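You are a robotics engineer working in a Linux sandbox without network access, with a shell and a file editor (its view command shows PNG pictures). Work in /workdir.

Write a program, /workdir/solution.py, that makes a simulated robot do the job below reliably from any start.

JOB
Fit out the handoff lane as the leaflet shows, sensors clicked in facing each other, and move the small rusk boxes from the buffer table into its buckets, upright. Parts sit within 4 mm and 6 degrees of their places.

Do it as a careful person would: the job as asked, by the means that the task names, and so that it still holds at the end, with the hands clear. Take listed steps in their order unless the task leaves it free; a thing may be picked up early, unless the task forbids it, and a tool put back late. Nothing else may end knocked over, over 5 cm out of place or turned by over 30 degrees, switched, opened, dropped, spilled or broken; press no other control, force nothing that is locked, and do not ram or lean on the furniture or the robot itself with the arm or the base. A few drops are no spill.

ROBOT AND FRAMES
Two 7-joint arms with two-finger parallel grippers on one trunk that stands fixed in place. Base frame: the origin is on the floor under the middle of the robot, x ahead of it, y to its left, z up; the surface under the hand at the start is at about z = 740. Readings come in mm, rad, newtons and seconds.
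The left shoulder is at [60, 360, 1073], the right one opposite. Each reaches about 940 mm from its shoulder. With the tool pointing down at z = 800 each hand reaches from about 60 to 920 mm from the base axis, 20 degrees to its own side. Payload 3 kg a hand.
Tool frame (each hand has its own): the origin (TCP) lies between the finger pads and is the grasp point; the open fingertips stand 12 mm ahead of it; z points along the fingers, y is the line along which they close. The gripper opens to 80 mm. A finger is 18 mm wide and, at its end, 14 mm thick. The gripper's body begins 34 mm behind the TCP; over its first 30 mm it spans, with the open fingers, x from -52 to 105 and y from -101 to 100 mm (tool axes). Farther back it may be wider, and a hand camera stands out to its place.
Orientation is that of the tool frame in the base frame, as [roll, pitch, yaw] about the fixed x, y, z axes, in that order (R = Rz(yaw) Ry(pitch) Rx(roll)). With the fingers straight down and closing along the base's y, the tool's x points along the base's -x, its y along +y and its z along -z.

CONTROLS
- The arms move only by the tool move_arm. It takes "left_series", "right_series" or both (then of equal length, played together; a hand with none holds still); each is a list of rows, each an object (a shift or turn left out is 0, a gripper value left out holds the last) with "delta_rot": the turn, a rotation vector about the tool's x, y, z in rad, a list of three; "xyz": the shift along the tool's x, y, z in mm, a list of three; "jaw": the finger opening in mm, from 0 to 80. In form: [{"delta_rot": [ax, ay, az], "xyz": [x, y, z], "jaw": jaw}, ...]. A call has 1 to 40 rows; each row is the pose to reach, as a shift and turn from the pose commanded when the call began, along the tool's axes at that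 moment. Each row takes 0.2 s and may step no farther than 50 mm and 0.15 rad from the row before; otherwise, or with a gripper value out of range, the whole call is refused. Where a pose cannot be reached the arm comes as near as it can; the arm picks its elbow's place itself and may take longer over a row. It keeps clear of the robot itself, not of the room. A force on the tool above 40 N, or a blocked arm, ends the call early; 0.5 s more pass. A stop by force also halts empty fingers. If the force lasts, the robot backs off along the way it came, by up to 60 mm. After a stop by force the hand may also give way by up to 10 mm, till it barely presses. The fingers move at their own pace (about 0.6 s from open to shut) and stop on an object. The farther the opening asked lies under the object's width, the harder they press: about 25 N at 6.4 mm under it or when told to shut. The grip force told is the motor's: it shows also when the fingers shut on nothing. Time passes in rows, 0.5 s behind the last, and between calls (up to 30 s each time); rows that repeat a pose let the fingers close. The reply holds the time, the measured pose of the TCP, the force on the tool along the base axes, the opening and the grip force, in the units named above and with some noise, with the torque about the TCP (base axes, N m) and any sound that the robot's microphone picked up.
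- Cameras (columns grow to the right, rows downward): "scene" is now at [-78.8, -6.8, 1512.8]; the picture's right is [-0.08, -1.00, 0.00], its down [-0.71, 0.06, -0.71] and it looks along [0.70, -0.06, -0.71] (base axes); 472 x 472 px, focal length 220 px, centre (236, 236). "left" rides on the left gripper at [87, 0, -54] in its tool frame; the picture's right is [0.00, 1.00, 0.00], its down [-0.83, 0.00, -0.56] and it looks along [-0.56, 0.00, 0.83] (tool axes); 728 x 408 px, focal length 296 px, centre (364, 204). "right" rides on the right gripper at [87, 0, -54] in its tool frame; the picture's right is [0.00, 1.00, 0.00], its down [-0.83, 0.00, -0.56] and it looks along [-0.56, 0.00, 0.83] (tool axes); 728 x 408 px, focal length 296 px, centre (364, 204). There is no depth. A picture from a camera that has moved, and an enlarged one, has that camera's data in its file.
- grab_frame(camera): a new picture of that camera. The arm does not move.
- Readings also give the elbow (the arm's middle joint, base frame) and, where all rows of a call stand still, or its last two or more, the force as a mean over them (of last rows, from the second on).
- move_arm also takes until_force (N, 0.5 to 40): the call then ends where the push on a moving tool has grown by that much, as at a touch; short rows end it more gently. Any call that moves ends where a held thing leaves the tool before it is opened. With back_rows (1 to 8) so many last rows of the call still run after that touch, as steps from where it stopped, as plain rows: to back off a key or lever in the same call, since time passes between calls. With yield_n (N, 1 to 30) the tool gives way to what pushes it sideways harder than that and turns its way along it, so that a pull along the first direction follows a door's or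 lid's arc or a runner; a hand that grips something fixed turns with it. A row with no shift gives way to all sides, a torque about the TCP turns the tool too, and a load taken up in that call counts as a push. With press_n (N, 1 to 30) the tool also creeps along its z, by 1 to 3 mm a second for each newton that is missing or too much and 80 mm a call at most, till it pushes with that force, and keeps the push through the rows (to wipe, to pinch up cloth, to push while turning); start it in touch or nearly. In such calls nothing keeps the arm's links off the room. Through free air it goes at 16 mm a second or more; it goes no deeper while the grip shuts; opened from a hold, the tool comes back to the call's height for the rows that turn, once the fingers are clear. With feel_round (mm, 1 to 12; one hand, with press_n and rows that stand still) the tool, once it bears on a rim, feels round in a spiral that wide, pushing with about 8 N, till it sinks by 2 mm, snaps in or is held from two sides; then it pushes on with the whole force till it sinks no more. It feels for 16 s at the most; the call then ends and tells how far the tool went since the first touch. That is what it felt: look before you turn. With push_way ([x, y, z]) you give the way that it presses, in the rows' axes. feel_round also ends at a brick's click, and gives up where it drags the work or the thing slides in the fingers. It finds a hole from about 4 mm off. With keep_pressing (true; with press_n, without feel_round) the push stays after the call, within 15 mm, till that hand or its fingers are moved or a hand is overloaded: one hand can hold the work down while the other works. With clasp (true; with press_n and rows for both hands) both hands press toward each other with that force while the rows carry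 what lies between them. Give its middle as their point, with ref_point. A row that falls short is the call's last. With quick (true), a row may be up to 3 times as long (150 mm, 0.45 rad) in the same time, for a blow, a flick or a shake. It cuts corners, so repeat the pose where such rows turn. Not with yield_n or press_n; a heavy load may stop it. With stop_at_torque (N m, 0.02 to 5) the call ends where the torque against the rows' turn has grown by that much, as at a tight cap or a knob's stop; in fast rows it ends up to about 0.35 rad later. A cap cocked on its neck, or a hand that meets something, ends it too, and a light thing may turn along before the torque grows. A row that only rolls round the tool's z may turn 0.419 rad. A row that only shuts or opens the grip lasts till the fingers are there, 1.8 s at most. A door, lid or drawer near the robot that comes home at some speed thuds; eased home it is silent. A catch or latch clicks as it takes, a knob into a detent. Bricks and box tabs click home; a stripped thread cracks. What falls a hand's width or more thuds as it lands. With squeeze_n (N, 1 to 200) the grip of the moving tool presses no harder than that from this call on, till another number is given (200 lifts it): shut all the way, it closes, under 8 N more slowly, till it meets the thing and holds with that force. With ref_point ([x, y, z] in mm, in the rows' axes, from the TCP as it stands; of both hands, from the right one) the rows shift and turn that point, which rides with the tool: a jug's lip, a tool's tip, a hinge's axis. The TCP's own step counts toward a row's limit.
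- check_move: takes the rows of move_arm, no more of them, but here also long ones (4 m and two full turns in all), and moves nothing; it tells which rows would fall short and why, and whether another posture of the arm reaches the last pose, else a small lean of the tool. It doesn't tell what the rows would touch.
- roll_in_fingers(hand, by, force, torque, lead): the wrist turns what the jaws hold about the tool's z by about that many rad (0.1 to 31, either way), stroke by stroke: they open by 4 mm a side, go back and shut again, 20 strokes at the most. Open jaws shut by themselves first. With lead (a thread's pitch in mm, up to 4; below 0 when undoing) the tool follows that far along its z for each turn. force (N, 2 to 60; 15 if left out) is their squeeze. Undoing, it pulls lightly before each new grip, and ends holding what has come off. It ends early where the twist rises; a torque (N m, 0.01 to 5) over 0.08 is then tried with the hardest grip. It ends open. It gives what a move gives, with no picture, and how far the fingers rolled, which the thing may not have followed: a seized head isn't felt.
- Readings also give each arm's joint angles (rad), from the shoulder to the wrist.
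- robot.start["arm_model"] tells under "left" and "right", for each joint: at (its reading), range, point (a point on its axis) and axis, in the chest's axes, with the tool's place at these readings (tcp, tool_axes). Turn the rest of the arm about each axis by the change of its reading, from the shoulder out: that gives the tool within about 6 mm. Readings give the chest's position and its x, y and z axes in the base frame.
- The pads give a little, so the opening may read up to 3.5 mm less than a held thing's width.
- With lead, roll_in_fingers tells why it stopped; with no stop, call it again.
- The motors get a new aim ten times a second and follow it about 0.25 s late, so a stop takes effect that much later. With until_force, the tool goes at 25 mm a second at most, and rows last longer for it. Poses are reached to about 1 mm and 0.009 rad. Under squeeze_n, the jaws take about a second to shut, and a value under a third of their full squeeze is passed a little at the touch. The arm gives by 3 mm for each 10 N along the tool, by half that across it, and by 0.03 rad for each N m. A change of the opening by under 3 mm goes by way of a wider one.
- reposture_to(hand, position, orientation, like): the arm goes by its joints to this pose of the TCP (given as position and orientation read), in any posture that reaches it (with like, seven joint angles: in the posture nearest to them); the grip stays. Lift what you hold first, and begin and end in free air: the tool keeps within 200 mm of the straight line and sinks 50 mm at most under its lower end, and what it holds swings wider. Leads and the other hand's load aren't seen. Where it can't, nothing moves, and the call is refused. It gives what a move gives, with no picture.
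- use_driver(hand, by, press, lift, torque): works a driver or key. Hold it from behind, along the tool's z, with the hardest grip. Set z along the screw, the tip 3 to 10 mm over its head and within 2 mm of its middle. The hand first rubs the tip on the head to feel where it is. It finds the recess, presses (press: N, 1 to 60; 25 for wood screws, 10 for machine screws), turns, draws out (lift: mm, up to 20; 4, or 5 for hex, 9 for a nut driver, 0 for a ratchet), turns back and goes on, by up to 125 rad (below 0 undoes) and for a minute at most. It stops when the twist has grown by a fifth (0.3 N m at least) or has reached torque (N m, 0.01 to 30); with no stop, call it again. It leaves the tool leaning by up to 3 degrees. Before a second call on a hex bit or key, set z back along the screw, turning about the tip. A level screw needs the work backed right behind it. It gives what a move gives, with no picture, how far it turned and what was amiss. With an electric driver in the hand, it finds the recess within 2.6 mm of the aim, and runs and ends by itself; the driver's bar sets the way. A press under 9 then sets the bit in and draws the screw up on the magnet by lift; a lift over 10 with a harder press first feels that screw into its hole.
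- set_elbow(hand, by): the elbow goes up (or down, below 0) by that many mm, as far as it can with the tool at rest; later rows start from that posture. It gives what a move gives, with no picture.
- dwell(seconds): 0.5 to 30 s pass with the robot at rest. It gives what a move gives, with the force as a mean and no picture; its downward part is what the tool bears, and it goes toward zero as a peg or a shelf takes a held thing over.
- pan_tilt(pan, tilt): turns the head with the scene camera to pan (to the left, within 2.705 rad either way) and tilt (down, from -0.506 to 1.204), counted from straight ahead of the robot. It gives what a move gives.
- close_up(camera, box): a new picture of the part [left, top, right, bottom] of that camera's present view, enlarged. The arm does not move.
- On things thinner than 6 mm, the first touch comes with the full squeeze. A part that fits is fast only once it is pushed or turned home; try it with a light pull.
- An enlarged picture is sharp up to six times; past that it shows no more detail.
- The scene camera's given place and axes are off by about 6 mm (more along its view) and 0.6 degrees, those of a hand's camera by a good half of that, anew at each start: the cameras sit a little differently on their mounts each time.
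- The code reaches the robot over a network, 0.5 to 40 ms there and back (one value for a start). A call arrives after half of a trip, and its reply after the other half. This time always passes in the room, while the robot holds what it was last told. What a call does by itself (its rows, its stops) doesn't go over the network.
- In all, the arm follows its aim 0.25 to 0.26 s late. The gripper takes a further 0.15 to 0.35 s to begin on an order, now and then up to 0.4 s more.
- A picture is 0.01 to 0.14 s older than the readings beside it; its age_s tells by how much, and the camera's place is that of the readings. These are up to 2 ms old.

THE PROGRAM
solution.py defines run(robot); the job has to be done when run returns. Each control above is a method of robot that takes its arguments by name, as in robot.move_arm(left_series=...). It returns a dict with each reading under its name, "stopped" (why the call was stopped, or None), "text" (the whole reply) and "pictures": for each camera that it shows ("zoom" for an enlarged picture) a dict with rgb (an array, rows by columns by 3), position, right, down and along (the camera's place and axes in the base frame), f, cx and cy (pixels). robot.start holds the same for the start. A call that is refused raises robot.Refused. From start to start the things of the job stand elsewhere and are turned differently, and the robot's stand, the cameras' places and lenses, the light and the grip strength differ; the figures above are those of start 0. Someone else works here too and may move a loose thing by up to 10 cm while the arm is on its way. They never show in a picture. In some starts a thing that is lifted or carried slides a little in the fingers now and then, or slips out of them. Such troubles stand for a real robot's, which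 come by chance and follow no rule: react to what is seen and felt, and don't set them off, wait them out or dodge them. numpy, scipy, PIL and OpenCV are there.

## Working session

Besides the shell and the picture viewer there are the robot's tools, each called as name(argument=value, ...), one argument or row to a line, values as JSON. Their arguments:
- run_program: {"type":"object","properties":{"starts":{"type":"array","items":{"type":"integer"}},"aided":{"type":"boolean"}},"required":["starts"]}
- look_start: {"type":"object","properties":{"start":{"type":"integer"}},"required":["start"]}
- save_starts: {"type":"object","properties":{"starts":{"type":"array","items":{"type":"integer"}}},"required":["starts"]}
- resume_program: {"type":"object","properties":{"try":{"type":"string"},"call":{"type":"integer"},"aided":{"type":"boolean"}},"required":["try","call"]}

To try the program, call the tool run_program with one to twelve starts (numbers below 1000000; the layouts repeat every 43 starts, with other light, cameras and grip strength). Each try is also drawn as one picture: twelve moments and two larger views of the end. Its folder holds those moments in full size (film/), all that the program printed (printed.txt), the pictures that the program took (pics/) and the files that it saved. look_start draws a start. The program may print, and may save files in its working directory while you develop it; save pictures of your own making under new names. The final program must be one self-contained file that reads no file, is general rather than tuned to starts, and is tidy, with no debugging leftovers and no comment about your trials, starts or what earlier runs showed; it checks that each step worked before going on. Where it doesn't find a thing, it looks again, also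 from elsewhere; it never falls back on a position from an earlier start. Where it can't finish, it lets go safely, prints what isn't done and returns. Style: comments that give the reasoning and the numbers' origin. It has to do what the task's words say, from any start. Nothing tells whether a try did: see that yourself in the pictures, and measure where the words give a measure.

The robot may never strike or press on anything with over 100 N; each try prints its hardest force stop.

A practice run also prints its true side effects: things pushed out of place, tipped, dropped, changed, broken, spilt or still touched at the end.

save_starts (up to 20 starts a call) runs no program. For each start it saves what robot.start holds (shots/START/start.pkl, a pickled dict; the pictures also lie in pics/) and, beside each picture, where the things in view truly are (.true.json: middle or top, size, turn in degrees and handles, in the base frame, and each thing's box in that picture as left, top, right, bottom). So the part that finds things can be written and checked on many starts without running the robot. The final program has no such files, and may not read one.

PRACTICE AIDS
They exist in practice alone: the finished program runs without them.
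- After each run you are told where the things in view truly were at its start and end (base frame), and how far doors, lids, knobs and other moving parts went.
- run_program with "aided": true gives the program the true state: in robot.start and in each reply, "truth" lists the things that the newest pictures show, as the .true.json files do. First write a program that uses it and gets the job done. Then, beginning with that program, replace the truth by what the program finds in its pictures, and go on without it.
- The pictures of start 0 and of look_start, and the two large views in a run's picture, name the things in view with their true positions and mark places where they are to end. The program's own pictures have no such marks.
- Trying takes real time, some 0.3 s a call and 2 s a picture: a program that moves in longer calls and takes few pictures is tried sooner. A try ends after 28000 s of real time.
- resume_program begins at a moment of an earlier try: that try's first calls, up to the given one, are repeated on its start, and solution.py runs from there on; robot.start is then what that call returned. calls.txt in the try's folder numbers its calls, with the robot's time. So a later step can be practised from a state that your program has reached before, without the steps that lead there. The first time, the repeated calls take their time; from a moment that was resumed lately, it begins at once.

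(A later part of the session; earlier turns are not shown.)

```bash
cd /workdir && cat src/g_plan.py
```

```text
# --------------------------------------------------------------------------- planning

MAX_LEAN = 1.2     # farther from upright the wrist comes too near the bench
LEAST_GAP = 1.5    # between the hand's model, which is on the ample side, and anything else
WAY_OUT = 45.0     # so far back the fingers are clear of the deepest grip
DETOUR = 3.0       # the cost of one more move; a plain, roomy grip costs 1 or 2
SPARE_SPOTS = ((-290, 70), (-290, 220), (-370, -60), (-380, 330))   # bench that both arms reach

Move = namedtuple("Move", "cost arm part grip goal")


class Place:
    """Where a part of some kind belongs.

    lead_in: the offset at which it goes in, to slide home once it is under the rim
    """

    def __init__(self, name, kind, at, lead_in=(0, 0, 0)):
        self.name, self.kind, self.pose, self.lead_in = name, kind, at, np.array(lead_in, float)
        self.clicks = kind in (EYE, REFLECTOR)
        self.goals = at @ kind.twins

    def nearest_goal(self, at):
        return self.goals[norm(turn_of(inv(self.goals) @ at), axis=1).argmin()]

    def holds(self, at):
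        """Whether a part at this pose is in place: within three quarters of the job's 4 mm and
        6 degrees, which leaves the rest for the error of measuring."""
        off = inv(self.nearest_goal(at)) @ at
        return (norm(apply(off, self.kind.middle) - self.kind.middle) < 3
                and norm(turn_of(off)) < np.radians(4.5))


def places_for(pattern, sensors):
    """All places, in the order of the leaflet's steps: buckets, rails, sensors, boxes from the
    machine end on."""
    places = [Place("bucket %d" % row, BUCKET, pose((x, 0, BELT))) for row, x in enumerate(ROWS, 1)]
    places += [Place(side + " rail", RAIL, pose((0, way * RAIL_Y, RAIL_Z)))
               for side, way in (("left", 1), ("right", -1))]
    places += [Place(kind.name, kind, pose((x, y, SOCKET_Z - TENON), Z * -np.sign(y) * np.pi / 2))
               for kind, (x, y) in zip(sensors, SOCKETS)]
    # Three boxes leave 3 mm of a bucket free. The outer two go in first and slide up to the
    # walls, so that all of it is left for the middle one.
    for row, (x, kinds) in enumerate(zip(ROWS, pattern), 1):
        for side, way in (("right", -1), ("left", 1), ("middle", 0)):
            places.append(Place("%s box of row %d" % (side, row), kinds[1 - way],
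                                pose((x, way * 41.5, BELT + BUCKET_FLOOR)), (0, -2 * way, 0)))
    return places


def way_out(at, tools, widths):
    """The way by which the fingers come to a part at this pose and leave it: the steepest one
    along the pads, but from a bucket's wall through the bucket's mouth."""
    ways = np.where(np.expand_dims(widths, -1) < 2 * WALL, at[..., :3, 2], Z)
    across = tools[..., :3, 1]
    return unit(ways - across * dot(ways, across)[..., None])


def tool_costs(arms, at, grips, widths, obstacles):
    """What speaks against each arm (rows) taking or leaving a part with each grip.

    Little on the bench overhangs, so the way straight up from a free pose is free as well.
    """
    tools = at @ grips
    leans, ways = lean_of(tools), way_out(at, tools, widths)
    costs = np.full((len(arms), len(tools)), np.inf)
    some = (leans < MAX_LEAN) & (abs(tools[:, 2, 1]) < 0.7)
    costs[:, some] = [arm.strain(tools[some]) for arm in arms]
    costs += (leans / 0.7) ** 2 + (leans / 0.9) ** 6
    for width in np.unique(widths):
        some = (widths == width) & np.isfinite(costs).any(0)
        body = hand(width + OPENING)
        gaps = body.gaps_at(tools[some], obstacles, 12)
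        slanted = (ways[some, 2] < 0.999) & (gaps > LEAST_GAP)
        for back in np.linspace(15, WAY_OUT, 3):
            backed = pose(back * ways[some][slanted]) @ tools[some][slanted]
            gaps[slanted] = np.minimum(gaps[slanted], body.gaps_at(backed, obstacles, 12))
        costs[:, some] += np.where(gaps > LEAST_GAP, 3 * ramp(gaps, 12, LEAST_GAP) ** 2, np.inf)
    return costs


def grip_costs(cell, part, at, wanted=slice(None)):
    """The costs of the wanted grips for each arm, with the part at this pose."""
    kind = part.kind
    costs = np.full((len(cell.arms), len(kind.grips)), np.inf)
    costs[:, wanted] = tool_costs(cell.arms, at, kind.grips[wanted], kind.widths[wanted],
                                  cell.known(part))
    return costs


def taking_costs(cell, part, wanted=slice(None)):
    """The costs of taking a part where it lies. One that lies under another has to wait, and
    a grip costs more if one like it was tried there before."""
    costs = grip_costs(cell, part, part.pose, wanted)
    lifted = part.kind.solids.moved(raised(part.pose, np.array([12, 25, 50])))
    for other in cell.parts:
        if other.loose and other is not part and lifted.gaps(other.solids, 1).min() < -4:
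            costs += np.inf
    palms = apply(part.pose @ part.kind.grips, [-50 * Z])[:, 0]
    for tool in part.tried:
        costs += 2 * ramp(norm(palms - apply(tool, -50 * Z), axis=1), 40, 0)
    return costs


def best_move(cell, part, goals, taking, leaving):
    """The cheapest grip and goal, given the grips' costs at the part and at each goal."""
    costs = part.kind.costs + taking + leaving
    goal, arm, grip = np.unravel_index(costs.argmin(), costs.shape)
    return Move(costs.min(), cell.arms[arm], part, grip, goals[goal])


def spare_poses(kind, rests, obstacles):
    """Poses on the first spare spot that has room for a part, turned any way."""
    turns = pose(turn=np.outer(np.arange(8) * np.pi / 4, Z))
    for x, y in SPARE_SPOTS:
        poses = (pose((x, y, BENCH)) @ turns[:, None] @ np.array(rests)).reshape(-1, 4, 4)
        roomy = kind.solids.gaps_at(poses, obstacles.ending(BENCH + 1, np.inf), 45) > 40
        if roomy.mean() > 0.4:
            return poses[roomy]
    raise Trouble("no room to set the %s down" % kind.name)


def falls_for(kind):
    """Heights above its place at which a part may be let go. Between two others the last box
    of the row at the machine leaves no room for the fingers; it slides down the last bit."""
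    return (0, 13, 16, 19, 22) if kind in BOXES.values() else (0,)


def cheapest(moves):
    return min(moves, key=lambda move: move.cost)


def staging(cell, part, rests, leaving):
    """The best move of a part to a spare spot, at the cost of all that is to follow: one or two
    more moves, the last with these costs of leaving it in its place."""
    spots = spare_poses(part.kind, rests, cell.known(part))
    taking, onward, moves = taking_costs(cell, part), leaving.min(0), []
    there = np.array([grip_costs(cell, part, spot) for spot in spots])
    for _ in range(2):
        later = DETOUR + (part.kind.costs + there + onward).min((1, 2), keepdims=True)
        moves.append(best_move(cell, part, spots, taking, there + later))
        onward = (there + later).min(0)
    return cheapest(moves)


def setting_aside(cell, part):
    """The best move of a part to a spare spot, upright if that can be done."""
    taking = taking_costs(cell, part)
    for rests in (part.kind.rests[:1], part.kind.rests):
        spots = spare_poses(part.kind, rests, cell.known())
        there = [grip_costs(cell, part, spot, np.isfinite(taking).any(0)) for spot in spots]
        move = best_move(cell, part, spots, taking, np.array(there))
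        if np.isfinite(move.cost):
            break
    return move


def plan(cell, place):
    """The next move toward filling a place. It goes there directly if one grip serves well at
    both ends; else to a spare spot, for the other hand or another grip; else it clears the way."""
    kind = place.kind
    parts = [part for part in cell.parts if part.kind is kind and part.loose]
    if not parts:
        raise Trouble("no %s to be found" % kind.name)
    # One that has fallen onto the lane comes first, before more is built round it.
    parts = [part for part in parts if within(part.middle, LANE_AREA)] or parts
    way_in = kind.solids.moved(raised(place.pose, np.arange(0, 100, 20)))
    blocking = [part for part in cell.parts if part.loose and part.solids.gaps(way_in, 2).min() < 0]
    if blocking and blocking[0].kind is not kind:
        return setting_aside(cell, blocking[0])
    parts = blocking[:1] or parts

    goals, leaving = [], []
    for fall in falls_for(kind):
        if fall == 0 or np.isinf(np.min(leaving[:len(kind.twins)])):
            goals += list(place.goals)
            leaving += [grip_costs(cell, parts[0], goal) + fall / 6 for goal in raised(place.goals, fall)]
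    leaving = np.array(leaving)
    useful = np.isfinite(leaving).any((0, 1))
    move = cheapest(best_move(cell, part, goals, taking_costs(cell, part, useful), leaving)
                    for part in parts)
    for detours, rests in enumerate((kind.rests[:1], kind.rests), 1):
        if move.cost > (kind.costs + leaving).min() + 2 * DETOUR * detours:
            part = min(parts, key=lambda part: taking_costs(cell, part).min())
            move = cheapest([move, staging(cell, part, rests, leaving)])

    # What can be in the hand's way lies within the half length of its body.
    near = parts[0].solids + way_in
    gaps = {part: part.solids.gaps(near, 105).min() for part in cell.parts if part.loose and part not in parts}
    for part in sorted(gaps, key=gaps.get):
        if np.isinf(move.cost) and gaps[part] < 105:
            move = setting_aside(cell, part)
    return move
```

```bash
cd /workdir && cat src/h_handle.py src/i_job.py
```

```text
# ------------------------------------------------------------------ taking and setting

TOUCH = 5.0   # a push that tells a touch: ten times the force reading's noise
BOX_SQUEEZE = 18.0   # N; a full squeeze may be over 40, which cracks the rusks
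GIVE = 0.5    # mm by which arm and pads together give for each newton
# How far a part may have slid in the fingers, in the tool frame; the pads keep it from
# shifting across them and from turning about any other axis than their own.
IN_HAND = np.array([3.0, 0.7, 3.0, 0.015, 0.08, 0.015])
# Where a part is tried again after it met a rim: by the play of a box between two others.
RETRIES = 1.5 * np.array([0 * X, Y, -Y, X, -X])


def best_opening(cell, part, tool, width):
    """The opening that leaves the fingers as far from the part as from its neighbours."""
    jaws = np.minimum(width + np.arange(OPENING, 26, 2), 80)
    room = [min(hand(jaw).gaps_at(tool, cell.known(part)), (jaw - width) / 2) for jaw in jaws]
    return jaws[np.argmax(room)], max(room)


def take(cell, move):
    """Looks at a part from just above, as it may have been moved, then grips and lifts it."""
    arm, part = move.arm, move.part
    grip, width = part.kind.grips[move.grip], part.kind.widths[move.grip]
    tool = part.pose @ grip
    way = WAY_OUT * way_out(part.pose, tool, width)
    cell.travel(arm, cell.hover(hand(80), pose(way) @ tool, 10), jaw=80)
    near = [other for other in cell.parts
            if other.loose and other.solids.gaps(hand(80).moved(tool), 90).min() < 90]
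    review(cell, [arm.view()], near)
    if any(other.lost for other in near):
        raise Trouble("a part is not where it was")

    tool = part.pose @ grip
    part.tried.append(tool)
    jaw, room = best_opening(cell, part, tool, width)
    if room < LEAST_GAP / 2:
        raise Trouble("no room for the fingers at the %s" % part.kind.name)
    entry = pose(way) @ tool
    arm.move(raised(entry, clear_height(hand(80), entry, cell.known(), 6)), jaw, settle=2)
    arrived = arm.shift([(entry - arm.tool)[:3, 3], -way], 4, TOUCH)
    if arrived:
        arm.grip(0, squeeze_n=BOX_SQUEEZE if part.kind in BOXES.values() else 200)
    if not arrived or not max(width - 5, SHUT) < arm.jaw < width + 2.5:   # the pads give by 3.5
        part.lost = True
        arm.grip(jaw)
        arm.shift(way, 5, 3 * TOUCH)
        raise Trouble("the fingers %s the %s" % (
            "did not close on" if arrived else "met something near", part.kind.name))
    arm.load, arm.held_at, part.in_hand = part, arm.jaw, inv(arm.tool) @ part.pose
    if not arm.shift(20 * Z, 5, 3 * TOUCH):
        raise Trouble("the %s does not come up" % part.kind.name)


def measure_load(cell, arm):
    """Measures how the part sits in the fingers."""
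    part, kind, tool = arm.load, arm.load.kind, arm.tool
    view = arm.view(kind.solids.moved(tool @ part.in_hand).corners().reshape(-1, 3))
    # A carton gives under the pads: while held it is only as wide as their opening.
    across = abs(part.in_hand[1, :3]).round() * (kind in BOXES.values())
    scale = 1 + across * (arm.jaw / (2 * kind.core.halves[0]) - 1)
    fits = [fit(kind, tool @ part.in_hand, [view], IN_HAND * (wider, 1, wider, 1, wider, 1), cell.known(),
                tool, scale) for wider in (1, 3)]
    at, evidence, _ = fits[int(fits[1].evidence > fits[0].evidence + 0.05)]
    if evidence < EVIDENT:
        raise Trouble("the %s is not in the fingers as it was" % kind.name)
    part.in_hand = inv(tool) @ at


def height_over(arm, goal):
    return (arm.tool @ arm.load.in_hand)[2, 3] - goal[2, 3]


def least_fall(cell, arm, goal):
    """How far above the goal the load must be let go, as it now sits in the fingers."""
    falls = np.arange(max(falls_for(arm.load.kind)) + 1)
    tools = raised(goal, falls) @ inv(arm.load.in_hand)
    gaps = hand(arm.held_at + OPENING).gaps_at(tools, cell.known(), LEAST_GAP)
    if gaps.max() < 0 or np.isinf(arm.strain(tools[:1], ease=0.4)[0]):
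        raise Trouble("the %s has slid too far in the fingers" % arm.load.kind.name)
    return falls[np.argmax(gaps >= gaps.max() - 0.5)]


def line_up(cell, arm, goal, offset):
    """Brings the load over a pose, measures it there, and lines it up at this offset, so low
    that it would just clear the rims if it were 5 mm off. Returns where it is to be let go."""
    part = arm.load
    ample = Solids(part.kind.solids.poses, part.kind.solids.halves + (5, 5, 0))
    entry = pose(offset) @ raised(goal, clear_height(ample, goal, cell.known(), 1.5))
    cell.travel(arm, cell.hover(arm.body(), entry @ inv(part.in_hand)))
    measure_load(cell, arm)
    end = raised(goal, least_fall(cell, arm, goal))
    arm.move(entry @ inv(part.in_hand), settle=2)
    arm.trim(entry @ inv(part.in_hand), part.in_hand[:3, 3])
    return end


def click_in(arm, goal):
    """Presses a sensor home, harder each time, until a light pull no longer lifts it."""
    for force in (10, 20, 30):
        arm.press(force)
        arm.shift((GIVE * force + 4) * Z, 0.6, 3)
        if height_over(arm, goal) < 2:
            break


def let_go(cell, arm):
    """Opens the fingers and takes them out and up."""
    part, tool = arm.load, arm.tool
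    part.pose = tool @ part.in_hand
    jaw, _ = best_opening(cell, part, tool, arm.held_at)
    arm.load = part.in_hand = None
    arm.grip(jaw)
    way = way_out(part.pose, tool, arm.held_at)
    arm.shift(way * (12 if way[2] > 0.99 else WAY_OUT), 3, 3 * TOUCH)
    arm.move(cell.hover(hand(80), pose(WAY_OUT * way) @ tool, 10))
    arm.move(arm.tool, jaw=80, settle=2)


def set_down(cell, arm, goal, place=None):
    """Brings the part in the hand to a pose, under a force guard, and lets go."""
    kind = arm.load.kind
    lead_in = place.lead_in if place else np.zeros(3)
    on_pins = place is not None and kind not in BOXES.values()
    for retry in RETRIES:
        end = line_up(cell, arm, goal, lead_in + retry)
        # Slowly over the rim and at the end, as a stop takes effect 0.25 s late. Under the rim
        # it slides home, and by a quarter more, so that a box is sure to reach its wall.
        height = height_over(arm, end)
        depths = np.r_[np.arange(1.5, min(height - 1, 7), 1.5), np.arange(9, height - 2, 3.5),
                       height + np.array([-1, 0, 1])]
        slides = np.outer(ramp(depths, 8, 20), 1.25 * lead_in)
        arm.play(pose(-slides - np.outer(depths, Z)) @ arm.tool, until_force=2 * TOUCH)
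        if on_pins and height_over(arm, end) > 1.5:
            arm.press(2 * TOUCH, feel_round=3)
        if place and place.clicks and height_over(arm, end) < TENON / 2:
            click_in(arm, goal)
        if height_over(arm, end) < 2.5:
            return let_go(cell, arm)
        arm.shift((height - height_over(arm, end) + 2 * TOUCH * GIVE) * Z, 3, 4 * TOUCH)
    for other in cell.parts:   # what stands next to the place has to be measured again
        if other.place and other.kind in BOXES.values() and kind.solids.gaps_at(goal, other.solids) < 5:
            other.lost, other.place = True, None
    raise Trouble("the %s does not go in" % kind.name)


def check(cell, arm, part, goal):
    """Looks at a part that was just let go."""
    at, evidence, _ = fit(part.kind, goal, [arm.view()], (1.5, 1.5, 1.5, 0.015, 0.015, 0.02), cell.known(part))
    if evidence < EVIDENT:
        part.lost = True
        raise Trouble("the %s is not where it was let go" % part.kind.name)
    part.pose = at


def empty_hand(cell, arm):
    """After a setback: puts the load on a spare spot by feel."""
    part = arm.load
    up = (arm.tool @ part.in_hand)[2, :3]
    rest = max(part.kind.rests, key=lambda rest: rest[2, :3] @ up)
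    spots, grip = spare_poses(part.kind, [rest], cell.known()), inv(part.in_hand)
    costs = tool_costs([arm], spots, grip, np.full(len(spots), arm.held_at), cell.known())
    tool = spots[costs.argmin()] @ grip
    cell.travel(arm, cell.hover(arm.body(), tool))
    arm.shift((tool[2, 3] - arm.tool[2, 3] - 15) * Z, 3, TOUCH)
    let_go(cell, arm)
    part.lost = True


# ----------------------------------------------------------------------------- the job

def is_filled(cell, place):
    """Whether a part is known to fill the place. A loose one that sits in it is taken to,
    unless it is an outer box that leaves the middle one too little room."""
    for part in cell.parts:
        if (part.loose and part.kind is place.kind and place.holds(part.pose)
                and (part.pose - place.pose)[:3, 3] @ unit(place.lead_in) < 1.3):
            part.place, part.pose = place, place.nearest_goal(part.pose)
    return any(part.place is place for part in cell.parts)


def advance(cell, place):
    """Makes one move toward filling a place."""
    move = plan(cell, place)
    if np.isinf(move.cost):
        move.part.lost = True   # it may not lie quite as it was seen to
        raise Trouble("no grip takes the %s to its place" % move.part.kind.name)
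    take(cell, move)
    set_down(cell, move.arm, move.goal, place if place.holds(move.goal) else None)
    check(cell, move.arm, move.part, move.goal)


def recover(cell):
    """Empties the hands after a setback and looks for the parts that went astray."""
    for arm in cell.arms:
        if arm.load:
            empty_hand(cell, arm)
    search(cell)


def inspect(cell):
    """Looks over the lane from both sides and measures all that is in it again."""
    views = [cell.look((x, 0, 830), 230, heading).view()
             for x, heading in ((-70, 0), (60, 0), (0, 1.4), (0, -1.4))]
    review(cell, views, cell.parts)


def prepare(cell):
    """Finds the lane, reads the leaflet and maps the parts; returns the places to fill."""
    find_lane(cell)
    for arm in cell.arms:
        find_sockets(cell, arm)
        calibrate(cell, arm)
    places = places_for(*read_leaflet(cell))
    cell.parts = [Part(place.kind) for place in places]
    map_parts(cell)
    return places


def work(cell, places):
    """Fills the first open place, again and again, until an inspection finds none open."""
    tries = Counter()
    upset, inspected = True, False
    while True:
        try:
            if upset:
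                tries["recovery"] += 1
                recover(cell)
            place = next((place for place in places if not is_filled(cell, place)), None)
            if place is None and inspected:
                return
            tries[place] += 1
            if place is None:
                inspect(cell)
            else:
                advance(cell, place)
            upset, inspected = any(part.lost for part in cell.parts) and place is None, place is None
        except (Trouble, cell.robot.Refused) as trouble:
            print("Setback:", trouble)
            upset, inspected = True, False
        if tries["recovery"] > 25 or max(count for what, count in tries.items() if what != "recovery") > 10:
            raise Trouble("too many setbacks")


def run(robot):
    cell, places = Cell(robot), None
    try:
        places = prepare(cell)
        work(cell, places)
    except (Trouble, robot.Refused) as trouble:
        print("Giving up:", trouble)
    for arm in cell.arms:
        try:
            if arm.load:
                empty_hand(cell, arm)
            cell.park(arm)
        except (Trouble, robot.Refused) as trouble:
            print("The %s hand is not clear: %s" % (arm.side, trouble))
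    undone = [place.name for place in places if not is_filled(cell, place)] if places else ["all of it"]
    print("Not done: " + ", ".join(undone) if undone else "The lane is fitted out and filled.")
```

```bash
cd /workdir && sed -n 268,292p src/c_vision.py; cat dev/chaos.py dev/x4.py dev/rec.py dev/tr.sh; cat dev/t6.py dev/t9.py dev/tum.py; ls runs | tail -20; nproc
```

```text
    Each sample has several candidate edges, so the search is by sampling (cross-entropy),
    which is not caught by print or by the second edge of a thin wall; least squares on the
    edges that it settled on gives the last tenths of a millimetre.
    """
    def project(unknowns, shift=0.0):
        return [view.pixels(samples[:, 0] + shift * samples[:, 1], frame)
                for view, samples, frame in zip(views, edges, frames(unknowns))]

    def agreement(offsets, tolerance):
        misses = ((offsets[..., None] - marks) / tolerance[:, None]).astype(np.float32)
        return weights / (1 + misses * misses)

    pixels = project(guess)
    normals = [unit(ahead - at)[:, ::-1] * (1, -1) for at, ahead in zip(pixels, project(guess, 0.1))]
    slopes = np.stack([dot(np.vstack(project(guess + nudge / 100)) - np.vstack(pixels), np.vstack(normals))
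                       for nudge in np.diag(spread)], axis=1) * 100
    # An edge is found to half a pixel, and the models are true to a quarter of a millimetre.
    finest = np.concatenate([np.maximum(0.5, 0.25 * view.focal / apply(frame, samples[:, 0])[:, 2])
                             for view, samples, frame in zip(views, edges, frames(guess))])
    reaches = np.split(2.5 * norm(slopes, axis=1) + 3 * finest, np.cumsum([len(e) for e in edges]))
    marks, weights = map(np.vstack, zip(*(
        crossings(view, at, normal, np.percentile(reach, 80))
        for view, at, normal, reach in zip(views, pixels, normals, reaches))))


_steer, _play2 = Cell.steer, Arm.play
_RNG = np.random.default_rng(); _CH = {'on': False}
_P = dict(bucket=0.35, rail=0.5, eye=0.6, reflector=0.6)
def _steerc(s, arm, goal, jaw=None):
    _CH['on'] = False
    if arm.load and not getattr(arm.load, 'dropped', 0) and norm((goal - arm.tool)[:2, 3]) > 60 and _RNG.random() < _P.get(arm.load.kind.name, 0.25):
        arm.load.dropped = 1; _CH['on'] = True
    _steer(s, arm, goal, jaw); _CH['on'] = False
def _playc(s, tools, jaw=None, **o):
    if not (_CH['on'] and s.load and norm((tools[-1] - s.tool)[:2, 3]) > 50): return _play2(s, tools, jaw, **o)
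    _CH['on'] = False
    k = _RNG.integers(max(1, len(tools) - 3)); start = s.tool
    steps = inv(start) @ np.array(tools[:min(40, k + 4)])
    rows = [{"xyz": q[:3, 3].tolist(), "delta_rot": turn_of(q).tolist()} for q in steps]
    rows[min(k, len(rows) - 1)]['jaw'] = min(80, s.held_at + 14)
    print(_n(), 'CHAOS drop', s.load.kind.name, tools[k][:3, 3].round())
    s.readings.update(s.robot.move_arm(**{s.side + "_series": rows}))
    s.readings.update(s.robot.move_arm(**{s.side + "_series": [{'jaw': 0}]}))
    return _play2(s, [s.tool], jaw, **o)
Cell.steer, Arm.play = _steerc, _playc
_R = None; _ALL = [False]
def _wrap(name, show):
    f = globals()[name]
    def g(*a, **k):
        r = f(*a, **k); show(r, *a, **k); return r
    globals()[name] = g
def _n(): return '[%d]' % (len(_R.log) - 1)
def _plan(m, cell, place):
    g = m.part.kind.grips[m.grip]; _R.snap(cell)
    print(_n(), '==', place.name, m.arm.side, m.part.kind.name, 'from', m.part.pose[:3, 3].round(), 'to', m.goal[:3, 3].round(), 'cost %.1f w %.0f lean %.0f' % (m.cost, m.part.kind.widths[m.grip], np.degrees(lean_of(m.part.pose @ g))), g[:3, 3].round())
_wrap('plan', _plan)
def _fit(r, kind, guess, views, spread, others, pivot=None, scale=1.0):
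    if len(views) == 1 or _ALL[0]:
        P = pose(apply(guess, kind.middle)) if pivot is None else pivot
        d = inv(P) @ r[0] @ inv(guess) @ P
        print('    ', _n(), 'fit', 'hand' if pivot is not None else '    ', kind.name, 'ev %.2f' % r[1], d[:3, 3], turn_of(d) * 1e3)
        _R.note(**{'fit%d' % len(_R.log[-1][2].get('note', {})): (kind.name, guess, r[0], r[1], views[0].camera)})
_wrap('fit', _fit)
_play = Arm.play
def _playp(s, tools, jaw=None, **o):
    ok = _play(s, tools, jaw, **o)
    txt = [l[:200] for l in s.readings['text'].split('\n') if not l.startswith(('left_', 'right_', 'left joints', 'right joints', 'time', 'chest', 'head'))]; txt = [l.replace('the force on the tool changed by as much as was asked; the commanded pose now lies on the row\'s line, as far along as the tool got', 'touch') for l in txt]
    if o or txt or not ok or jaw == 0:
        print('    ', _n(), {k: v for k, v in o.items() if k != 'push_way'}, 'err', s.tool[:3, 3] - tools[-1][:3, 3], 'F', s.force.round(1), 'jaw', s.jaw, txt or '', 'z %.1f' % (s.tool @ s.load.in_hand)[2, 3] if s.load else '')
    return ok
Arm.play = _playp
_trim = Arm.trim
def _trimp(s, tool, point):
    n = len(_R.log); _trim(s, tool, point)
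    print('    ', _n(), 'trim', len(_R.log) - n, apply(s.tool, point) - apply(tool, point), turn_of(s.tool @ inv(tool)) * 1e3)
Arm.trim = _trimp
_run, _prepare, _review, _search = run, prepare, review, search_round
def prepare(cell):
    places = _R.restore(cell) if _SNAP else _prepare(cell)
    _R.snap(cell); print(_n(), 'prepared; lane', cell.left.lane[:2, 3], 'lost', [p.kind.name for p in cell.parts if p.lost]); _R.cell = cell
    return places
def review(cell, views, parts):
    was = [p for p in parts if not p.lost]; _review(cell, views, parts)
    for p in was:
        if p.lost: print('    ', _n(), 'review lost', p.kind.name, p.middle.round())
def search_round(cell, x, y, twist):
    lost = [p for p in cell.parts if p.lost]; _R.snap(cell)
    print(_n(), '?? search', round(x), round(y), [p.kind.name for p in lost]); _search(cell, x, y, twist); _R.snap(cell)
    for p in cell.parts:
        if p in lost or p.lost: print('   ', _n(), '??', p.kind.name, 'LOST' if p.lost else 'at %s up %s' % (p.middle.round(), p.pose[:3, 2]))
def _ex(r, cell, p): print('    ', _n(), 'examined', p.kind.name, 'LOST' if p.lost else '', p.middle.round(), p.pose[:3, 2])
_wrap('examine', _ex)
def run(robot):
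    global _R
    robot = _R = Recorder(robot)
    try:
        _run(robot)
    except Exception:
        _tb.print_exc(); print(_tb.format_exc())
    robot.dump()
import pickle as _pk, time as _tm, traceback as _tb, base64 as _b64, zlib as _zl
np.set_printoptions(suppress=True, precision=2, floatmode="fixed", sign=" ", linewidth=200)
_TR = open('trace.txt', 'w'); _print = print
def print(*a):
    _print(*a, file=_TR, flush=True)
    s = ' '.join(map(str, a))
    if s.startswith(('Giving', 'Not done', 'The ', 'cpu', 'REFUSED')): _print(s[:200])
_SNAP = _pk.loads(_zl.decompress(_b64.b64decode(_SNAP))) if _SNAP else None
_KINDS = {k.name: k for k in [BUCKET, RAIL, EYE, REFLECTOR, *BOXES.values()]}
class Recorder:
    def __init__(s, robot):
        s.r = robot; s.start = dict(robot.start); s.Refused = robot.Refused; s.snaps = {}; s.first = 0; s.t0 = _tm.time()
        if _SNAP:
            s.start = {**_SNAP['start'], **s.start, 'pictures': {k: dict(p, rgb=np.zeros((408, 728, 3))) for k, p in _SNAP['start']['pictures'].items()}}
            s.first = _SNAP['call']
        s.log = [('start', {}, s.strip(s.start))] + [('skipped', {}, {'pictures': {}})] * s.first
    def strip(s, o):
        o = dict(o); o['pictures'] = {k: {a: b for a, b in p.items() if a != 'rgb'} for k, p in o.get('pictures', {}).items()}
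        return o
    def __getattr__(s, name):
        def call(**kw):
            try: o = getattr(s.r, name)(**kw)
            except s.r.Refused as e:
                print('REFUSED', name, e); raise
            s.log.append((name, kw, s.strip(o))); s.log[-1][2]['wall'] = _tm.time() - s.t0; return o
        return call
    def note(s, **kw): s.log[-1][2].setdefault('note', {}).update(kw)
    def snap(s, cell):
        s.snaps[len(s.log) - 1] = dict(lanes=[a.lane for a in cell.arms], mounts=[a.mount for a in cell.arms], stand=(cell.stand.poses, cell.stand.halves),
            parts=[(p.kind.name, p.pose, p.lost, p.place and p.place.name) for p in cell.parts], parked=[a in cell.parked for a in cell.arms])
    def restore(s, c):
        m = _SNAP
        pat = [[BOXES[{'y': 'yellow', 'r': 'red', 'b': 'blue'}[q]] for q in r] for r in 'yby rrb ybr bry'.split()]
        places = places_for(pat, (EYE, REFLECTOR))
        for a, l, mo, pk in zip(c.arms, m['lanes'], m['mounts'], m['parked']):
            a.lane, a.mount = l, mo
            if pk: c.parked.add(a)
        c.stand = Solids(*m['stand'])
        for n, p, lost, pl in m['parts']:
            q = Part(_KINDS[n]); q.pose, q.lost = p, lost; q.place = {x.name: x for x in places}.get(pl); c.parts.append(q)
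        return places
    def dump(s):
        _pk.dump(s.log, open('log.pkl', 'wb')); _pk.dump(s.snaps, open('snaps.pkl', 'wb'))
        if s.snaps:
            m = dict(s.snaps[min(s.snaps)]); m['parts'] = [p[:3] for p in m['parts']]; _pk.dump(m, open('map.pkl', 'wb'))
        print('cpu %.0f wall %.0f' % (_tm.process_time(), _tm.time() - s.t0))
#!/bin/bash
# tr.sh run [from-line-pattern]: short trace
grep -E '==|Setback|CHAOS|\?\?|Giving|Traceback|Error|review lost' runs/$1/trace.txt | sed -E 's/ +/ /g; s/\.00//g; s/\[ /[/g' | cut -c1-${2:-150}
from tum import *
def case(run):
    c=cell_at(run,10**6); pl={p.name:p for p in c.places}
    for q,(n,p,lost,place) in zip(c.parts,pickle.load(open(f'/workdir/dev/case_{run}.pkl','rb'))): q.pose,q.lost,q.place=p,lost,pl.get(place)
    return c
def sim(c,verbose=False):
    for place in c.places:
        for k in range(6):
            if is_filled(c,place): break
            t0=time.time()
            try: m=plan(c,place)
            except Trouble as e: print('  !!',place.name,e); return
            if not np.isfinite(m.cost): print('  !! inf',place.name); return
            g=m.part.kind.grips[m.grip]
            if verbose or not place.holds(m.goal) or m.part.pose[2,2]<0.99 or m.cost>8: print('   ',place.name,'cost %.1f'%m.cost,m.arm.side,m.part.kind.name,m.part.middle.round(),m.part.pose[:3,2],'->',m.goal[:3,3].round(),m.goal[:3,2],'w',m.part.kind.widths[m.grip],g[:3,3].round(),np.degrees(lean_of(np.array([m.part.pose,m.goal])@g)).round(),'%.1fs'%(time.time()-t0))
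            m.part.pose=m.goal
if __name__=='__main__':
    for st in sys.argv[1:]:
        run='017_start'+st; print(run); sim(case(run) if st!='1' else cell_at(run,10**6))
from t6 import *
rng=np.random.default_rng(int(sys.argv[1])); t00=time.time(); bad=[];n=0
while time.time()-t00<540:
    st=rng.choice([0,3,5,7,9,10,11]); c=case('017_start%d'%st)
    k=rng.integers(20)
    for i,place in enumerate(c.places[:k+1]):
        if not is_filled(c,place):
            ps=[p for p in c.parts if p.kind is place.kind and p.loose]; p=ps[rng.integers(len(ps))]
            src=p.middle; p.pose=place.pose
            if i<k: is_filled(c,place)
    if place.pose is not p.pose or p.place: continue
    for _ in range(300):
        xy=src[:2]+(place.pose[:2,3]-src[:2])*rng.random()+rng.normal(0,30,2)
        r=p.kind.rests[rng.integers(6)]
        if p.kind is RAIL and abs(r[2,0])>.5: continue
        z=BELT if within(xy,BUFFER_AREA) or within(xy,LANE_AREA) else BENCH
        at=pose((*xy,z),Z*rng.uniform(0,7))@r
        if p.kind.solids.gaps_at(at,c.known(p),1)>-.01: break
    else: continue
    p.pose=at; n+=1; out=[]; t0=time.time()
    for j in range(6):
        try: m=plan(c,place)
        except Trouble as e: out.append(str(e)); break
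        out.append('%s%s %.0f'%('' if m.part is p else m.part.kind.name+' ','>' if place.holds(m.goal) else 's',m.cost))
        if np.isinf(m.cost): break
        m.part.pose=m.goal
        if is_filled(c,place): break
    ok=is_filled(c,place)
    print('ok ' if ok else 'BAD',st,place.name,apply(at,p.kind.middle).round(),at[:3,2].round(1),at[2,:3].round(),out,'%.0fs'%(time.time()-t0),flush=True)
from off import *
def cell_at(run,call):
    snaps=pickle.load(open(f'/workdir/runs/{run}/snaps.pkl','rb')); m=snaps[max(k for k in snaps if k<=call)]
    c=Cell(Fake(0)); places={p.name:p for p in places_for(PAT,(EYE,REFLECTOR))}
    for a,l,mo in zip(c.arms,m['lanes'],m['mounts']): a.lane,a.mount=l,mo
    c.stand=Solids(*m['stand']); c.places=list(places.values())
    for n,p,lost,pl in m['parts']:
        q=Part(KINDS[n]); q.pose,q.lost,q.place=p,lost,places.get(pl); c.parts.append(q)
    return c
if __name__=='__main__':
  ims=[]
  for run,call,lo,hi in [('016_start1',175,176,182),('016_start8',232,233,238),('016_start8',92,93,101),('016_start0',442,443,448),('016_start0',133,134,140),('016_start0',167,168,174),('016_start4',80,48,55)]:
    c=cell_at(run,call); V=views_of(run,c,lo,hi); t0=time.time(); known=c.known()
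    ed=strange_edges(V,known); print(run,call,len(V),len(ed),'%.1f'%(time.time()-t0))
    for p in c.parts:
        if p.lost:
            t0=time.time(); gs=tumbled(p.kind,V,ed,known); t1=time.time()
            F=[[fit(p.kind,g@f,V,(1.5,1.5,1.5,.03,.03,.03),known) for f in p.kind.flips] for g in gs]; fits=[max(f,key=lambda f:f[2]) for f in F]; print('   flips',[('%.2f %.0f'%f[1:]) for f in F[0]])
            print('  ',p.kind.name,'%.1f %.1f'%(t1-t0,time.time()-t1),[('%.2f %.0f'%(e,w),apply(a,p.kind.middle).round().tolist()) for a,e,w in fits])
            a=max(fits,key=lambda f:f[2])[0]; print('    up',a[:3,2])
            row=show(p.kind,a,V,n=3,k=2,half=100); ims+=row+[np.zeros_like(row[0])]*(3-len(row))
  grid(ims,6,0.6)
017_start2
017_start3
017_start4
017_start5
017_start6
017_start7
017_start8
017_start9
018_start43
018_start44
018_start45
018_start46
018_start47
018_start48
018_start49
018_start50
018_start51
018_start52
018_start53
018_start54
2
```

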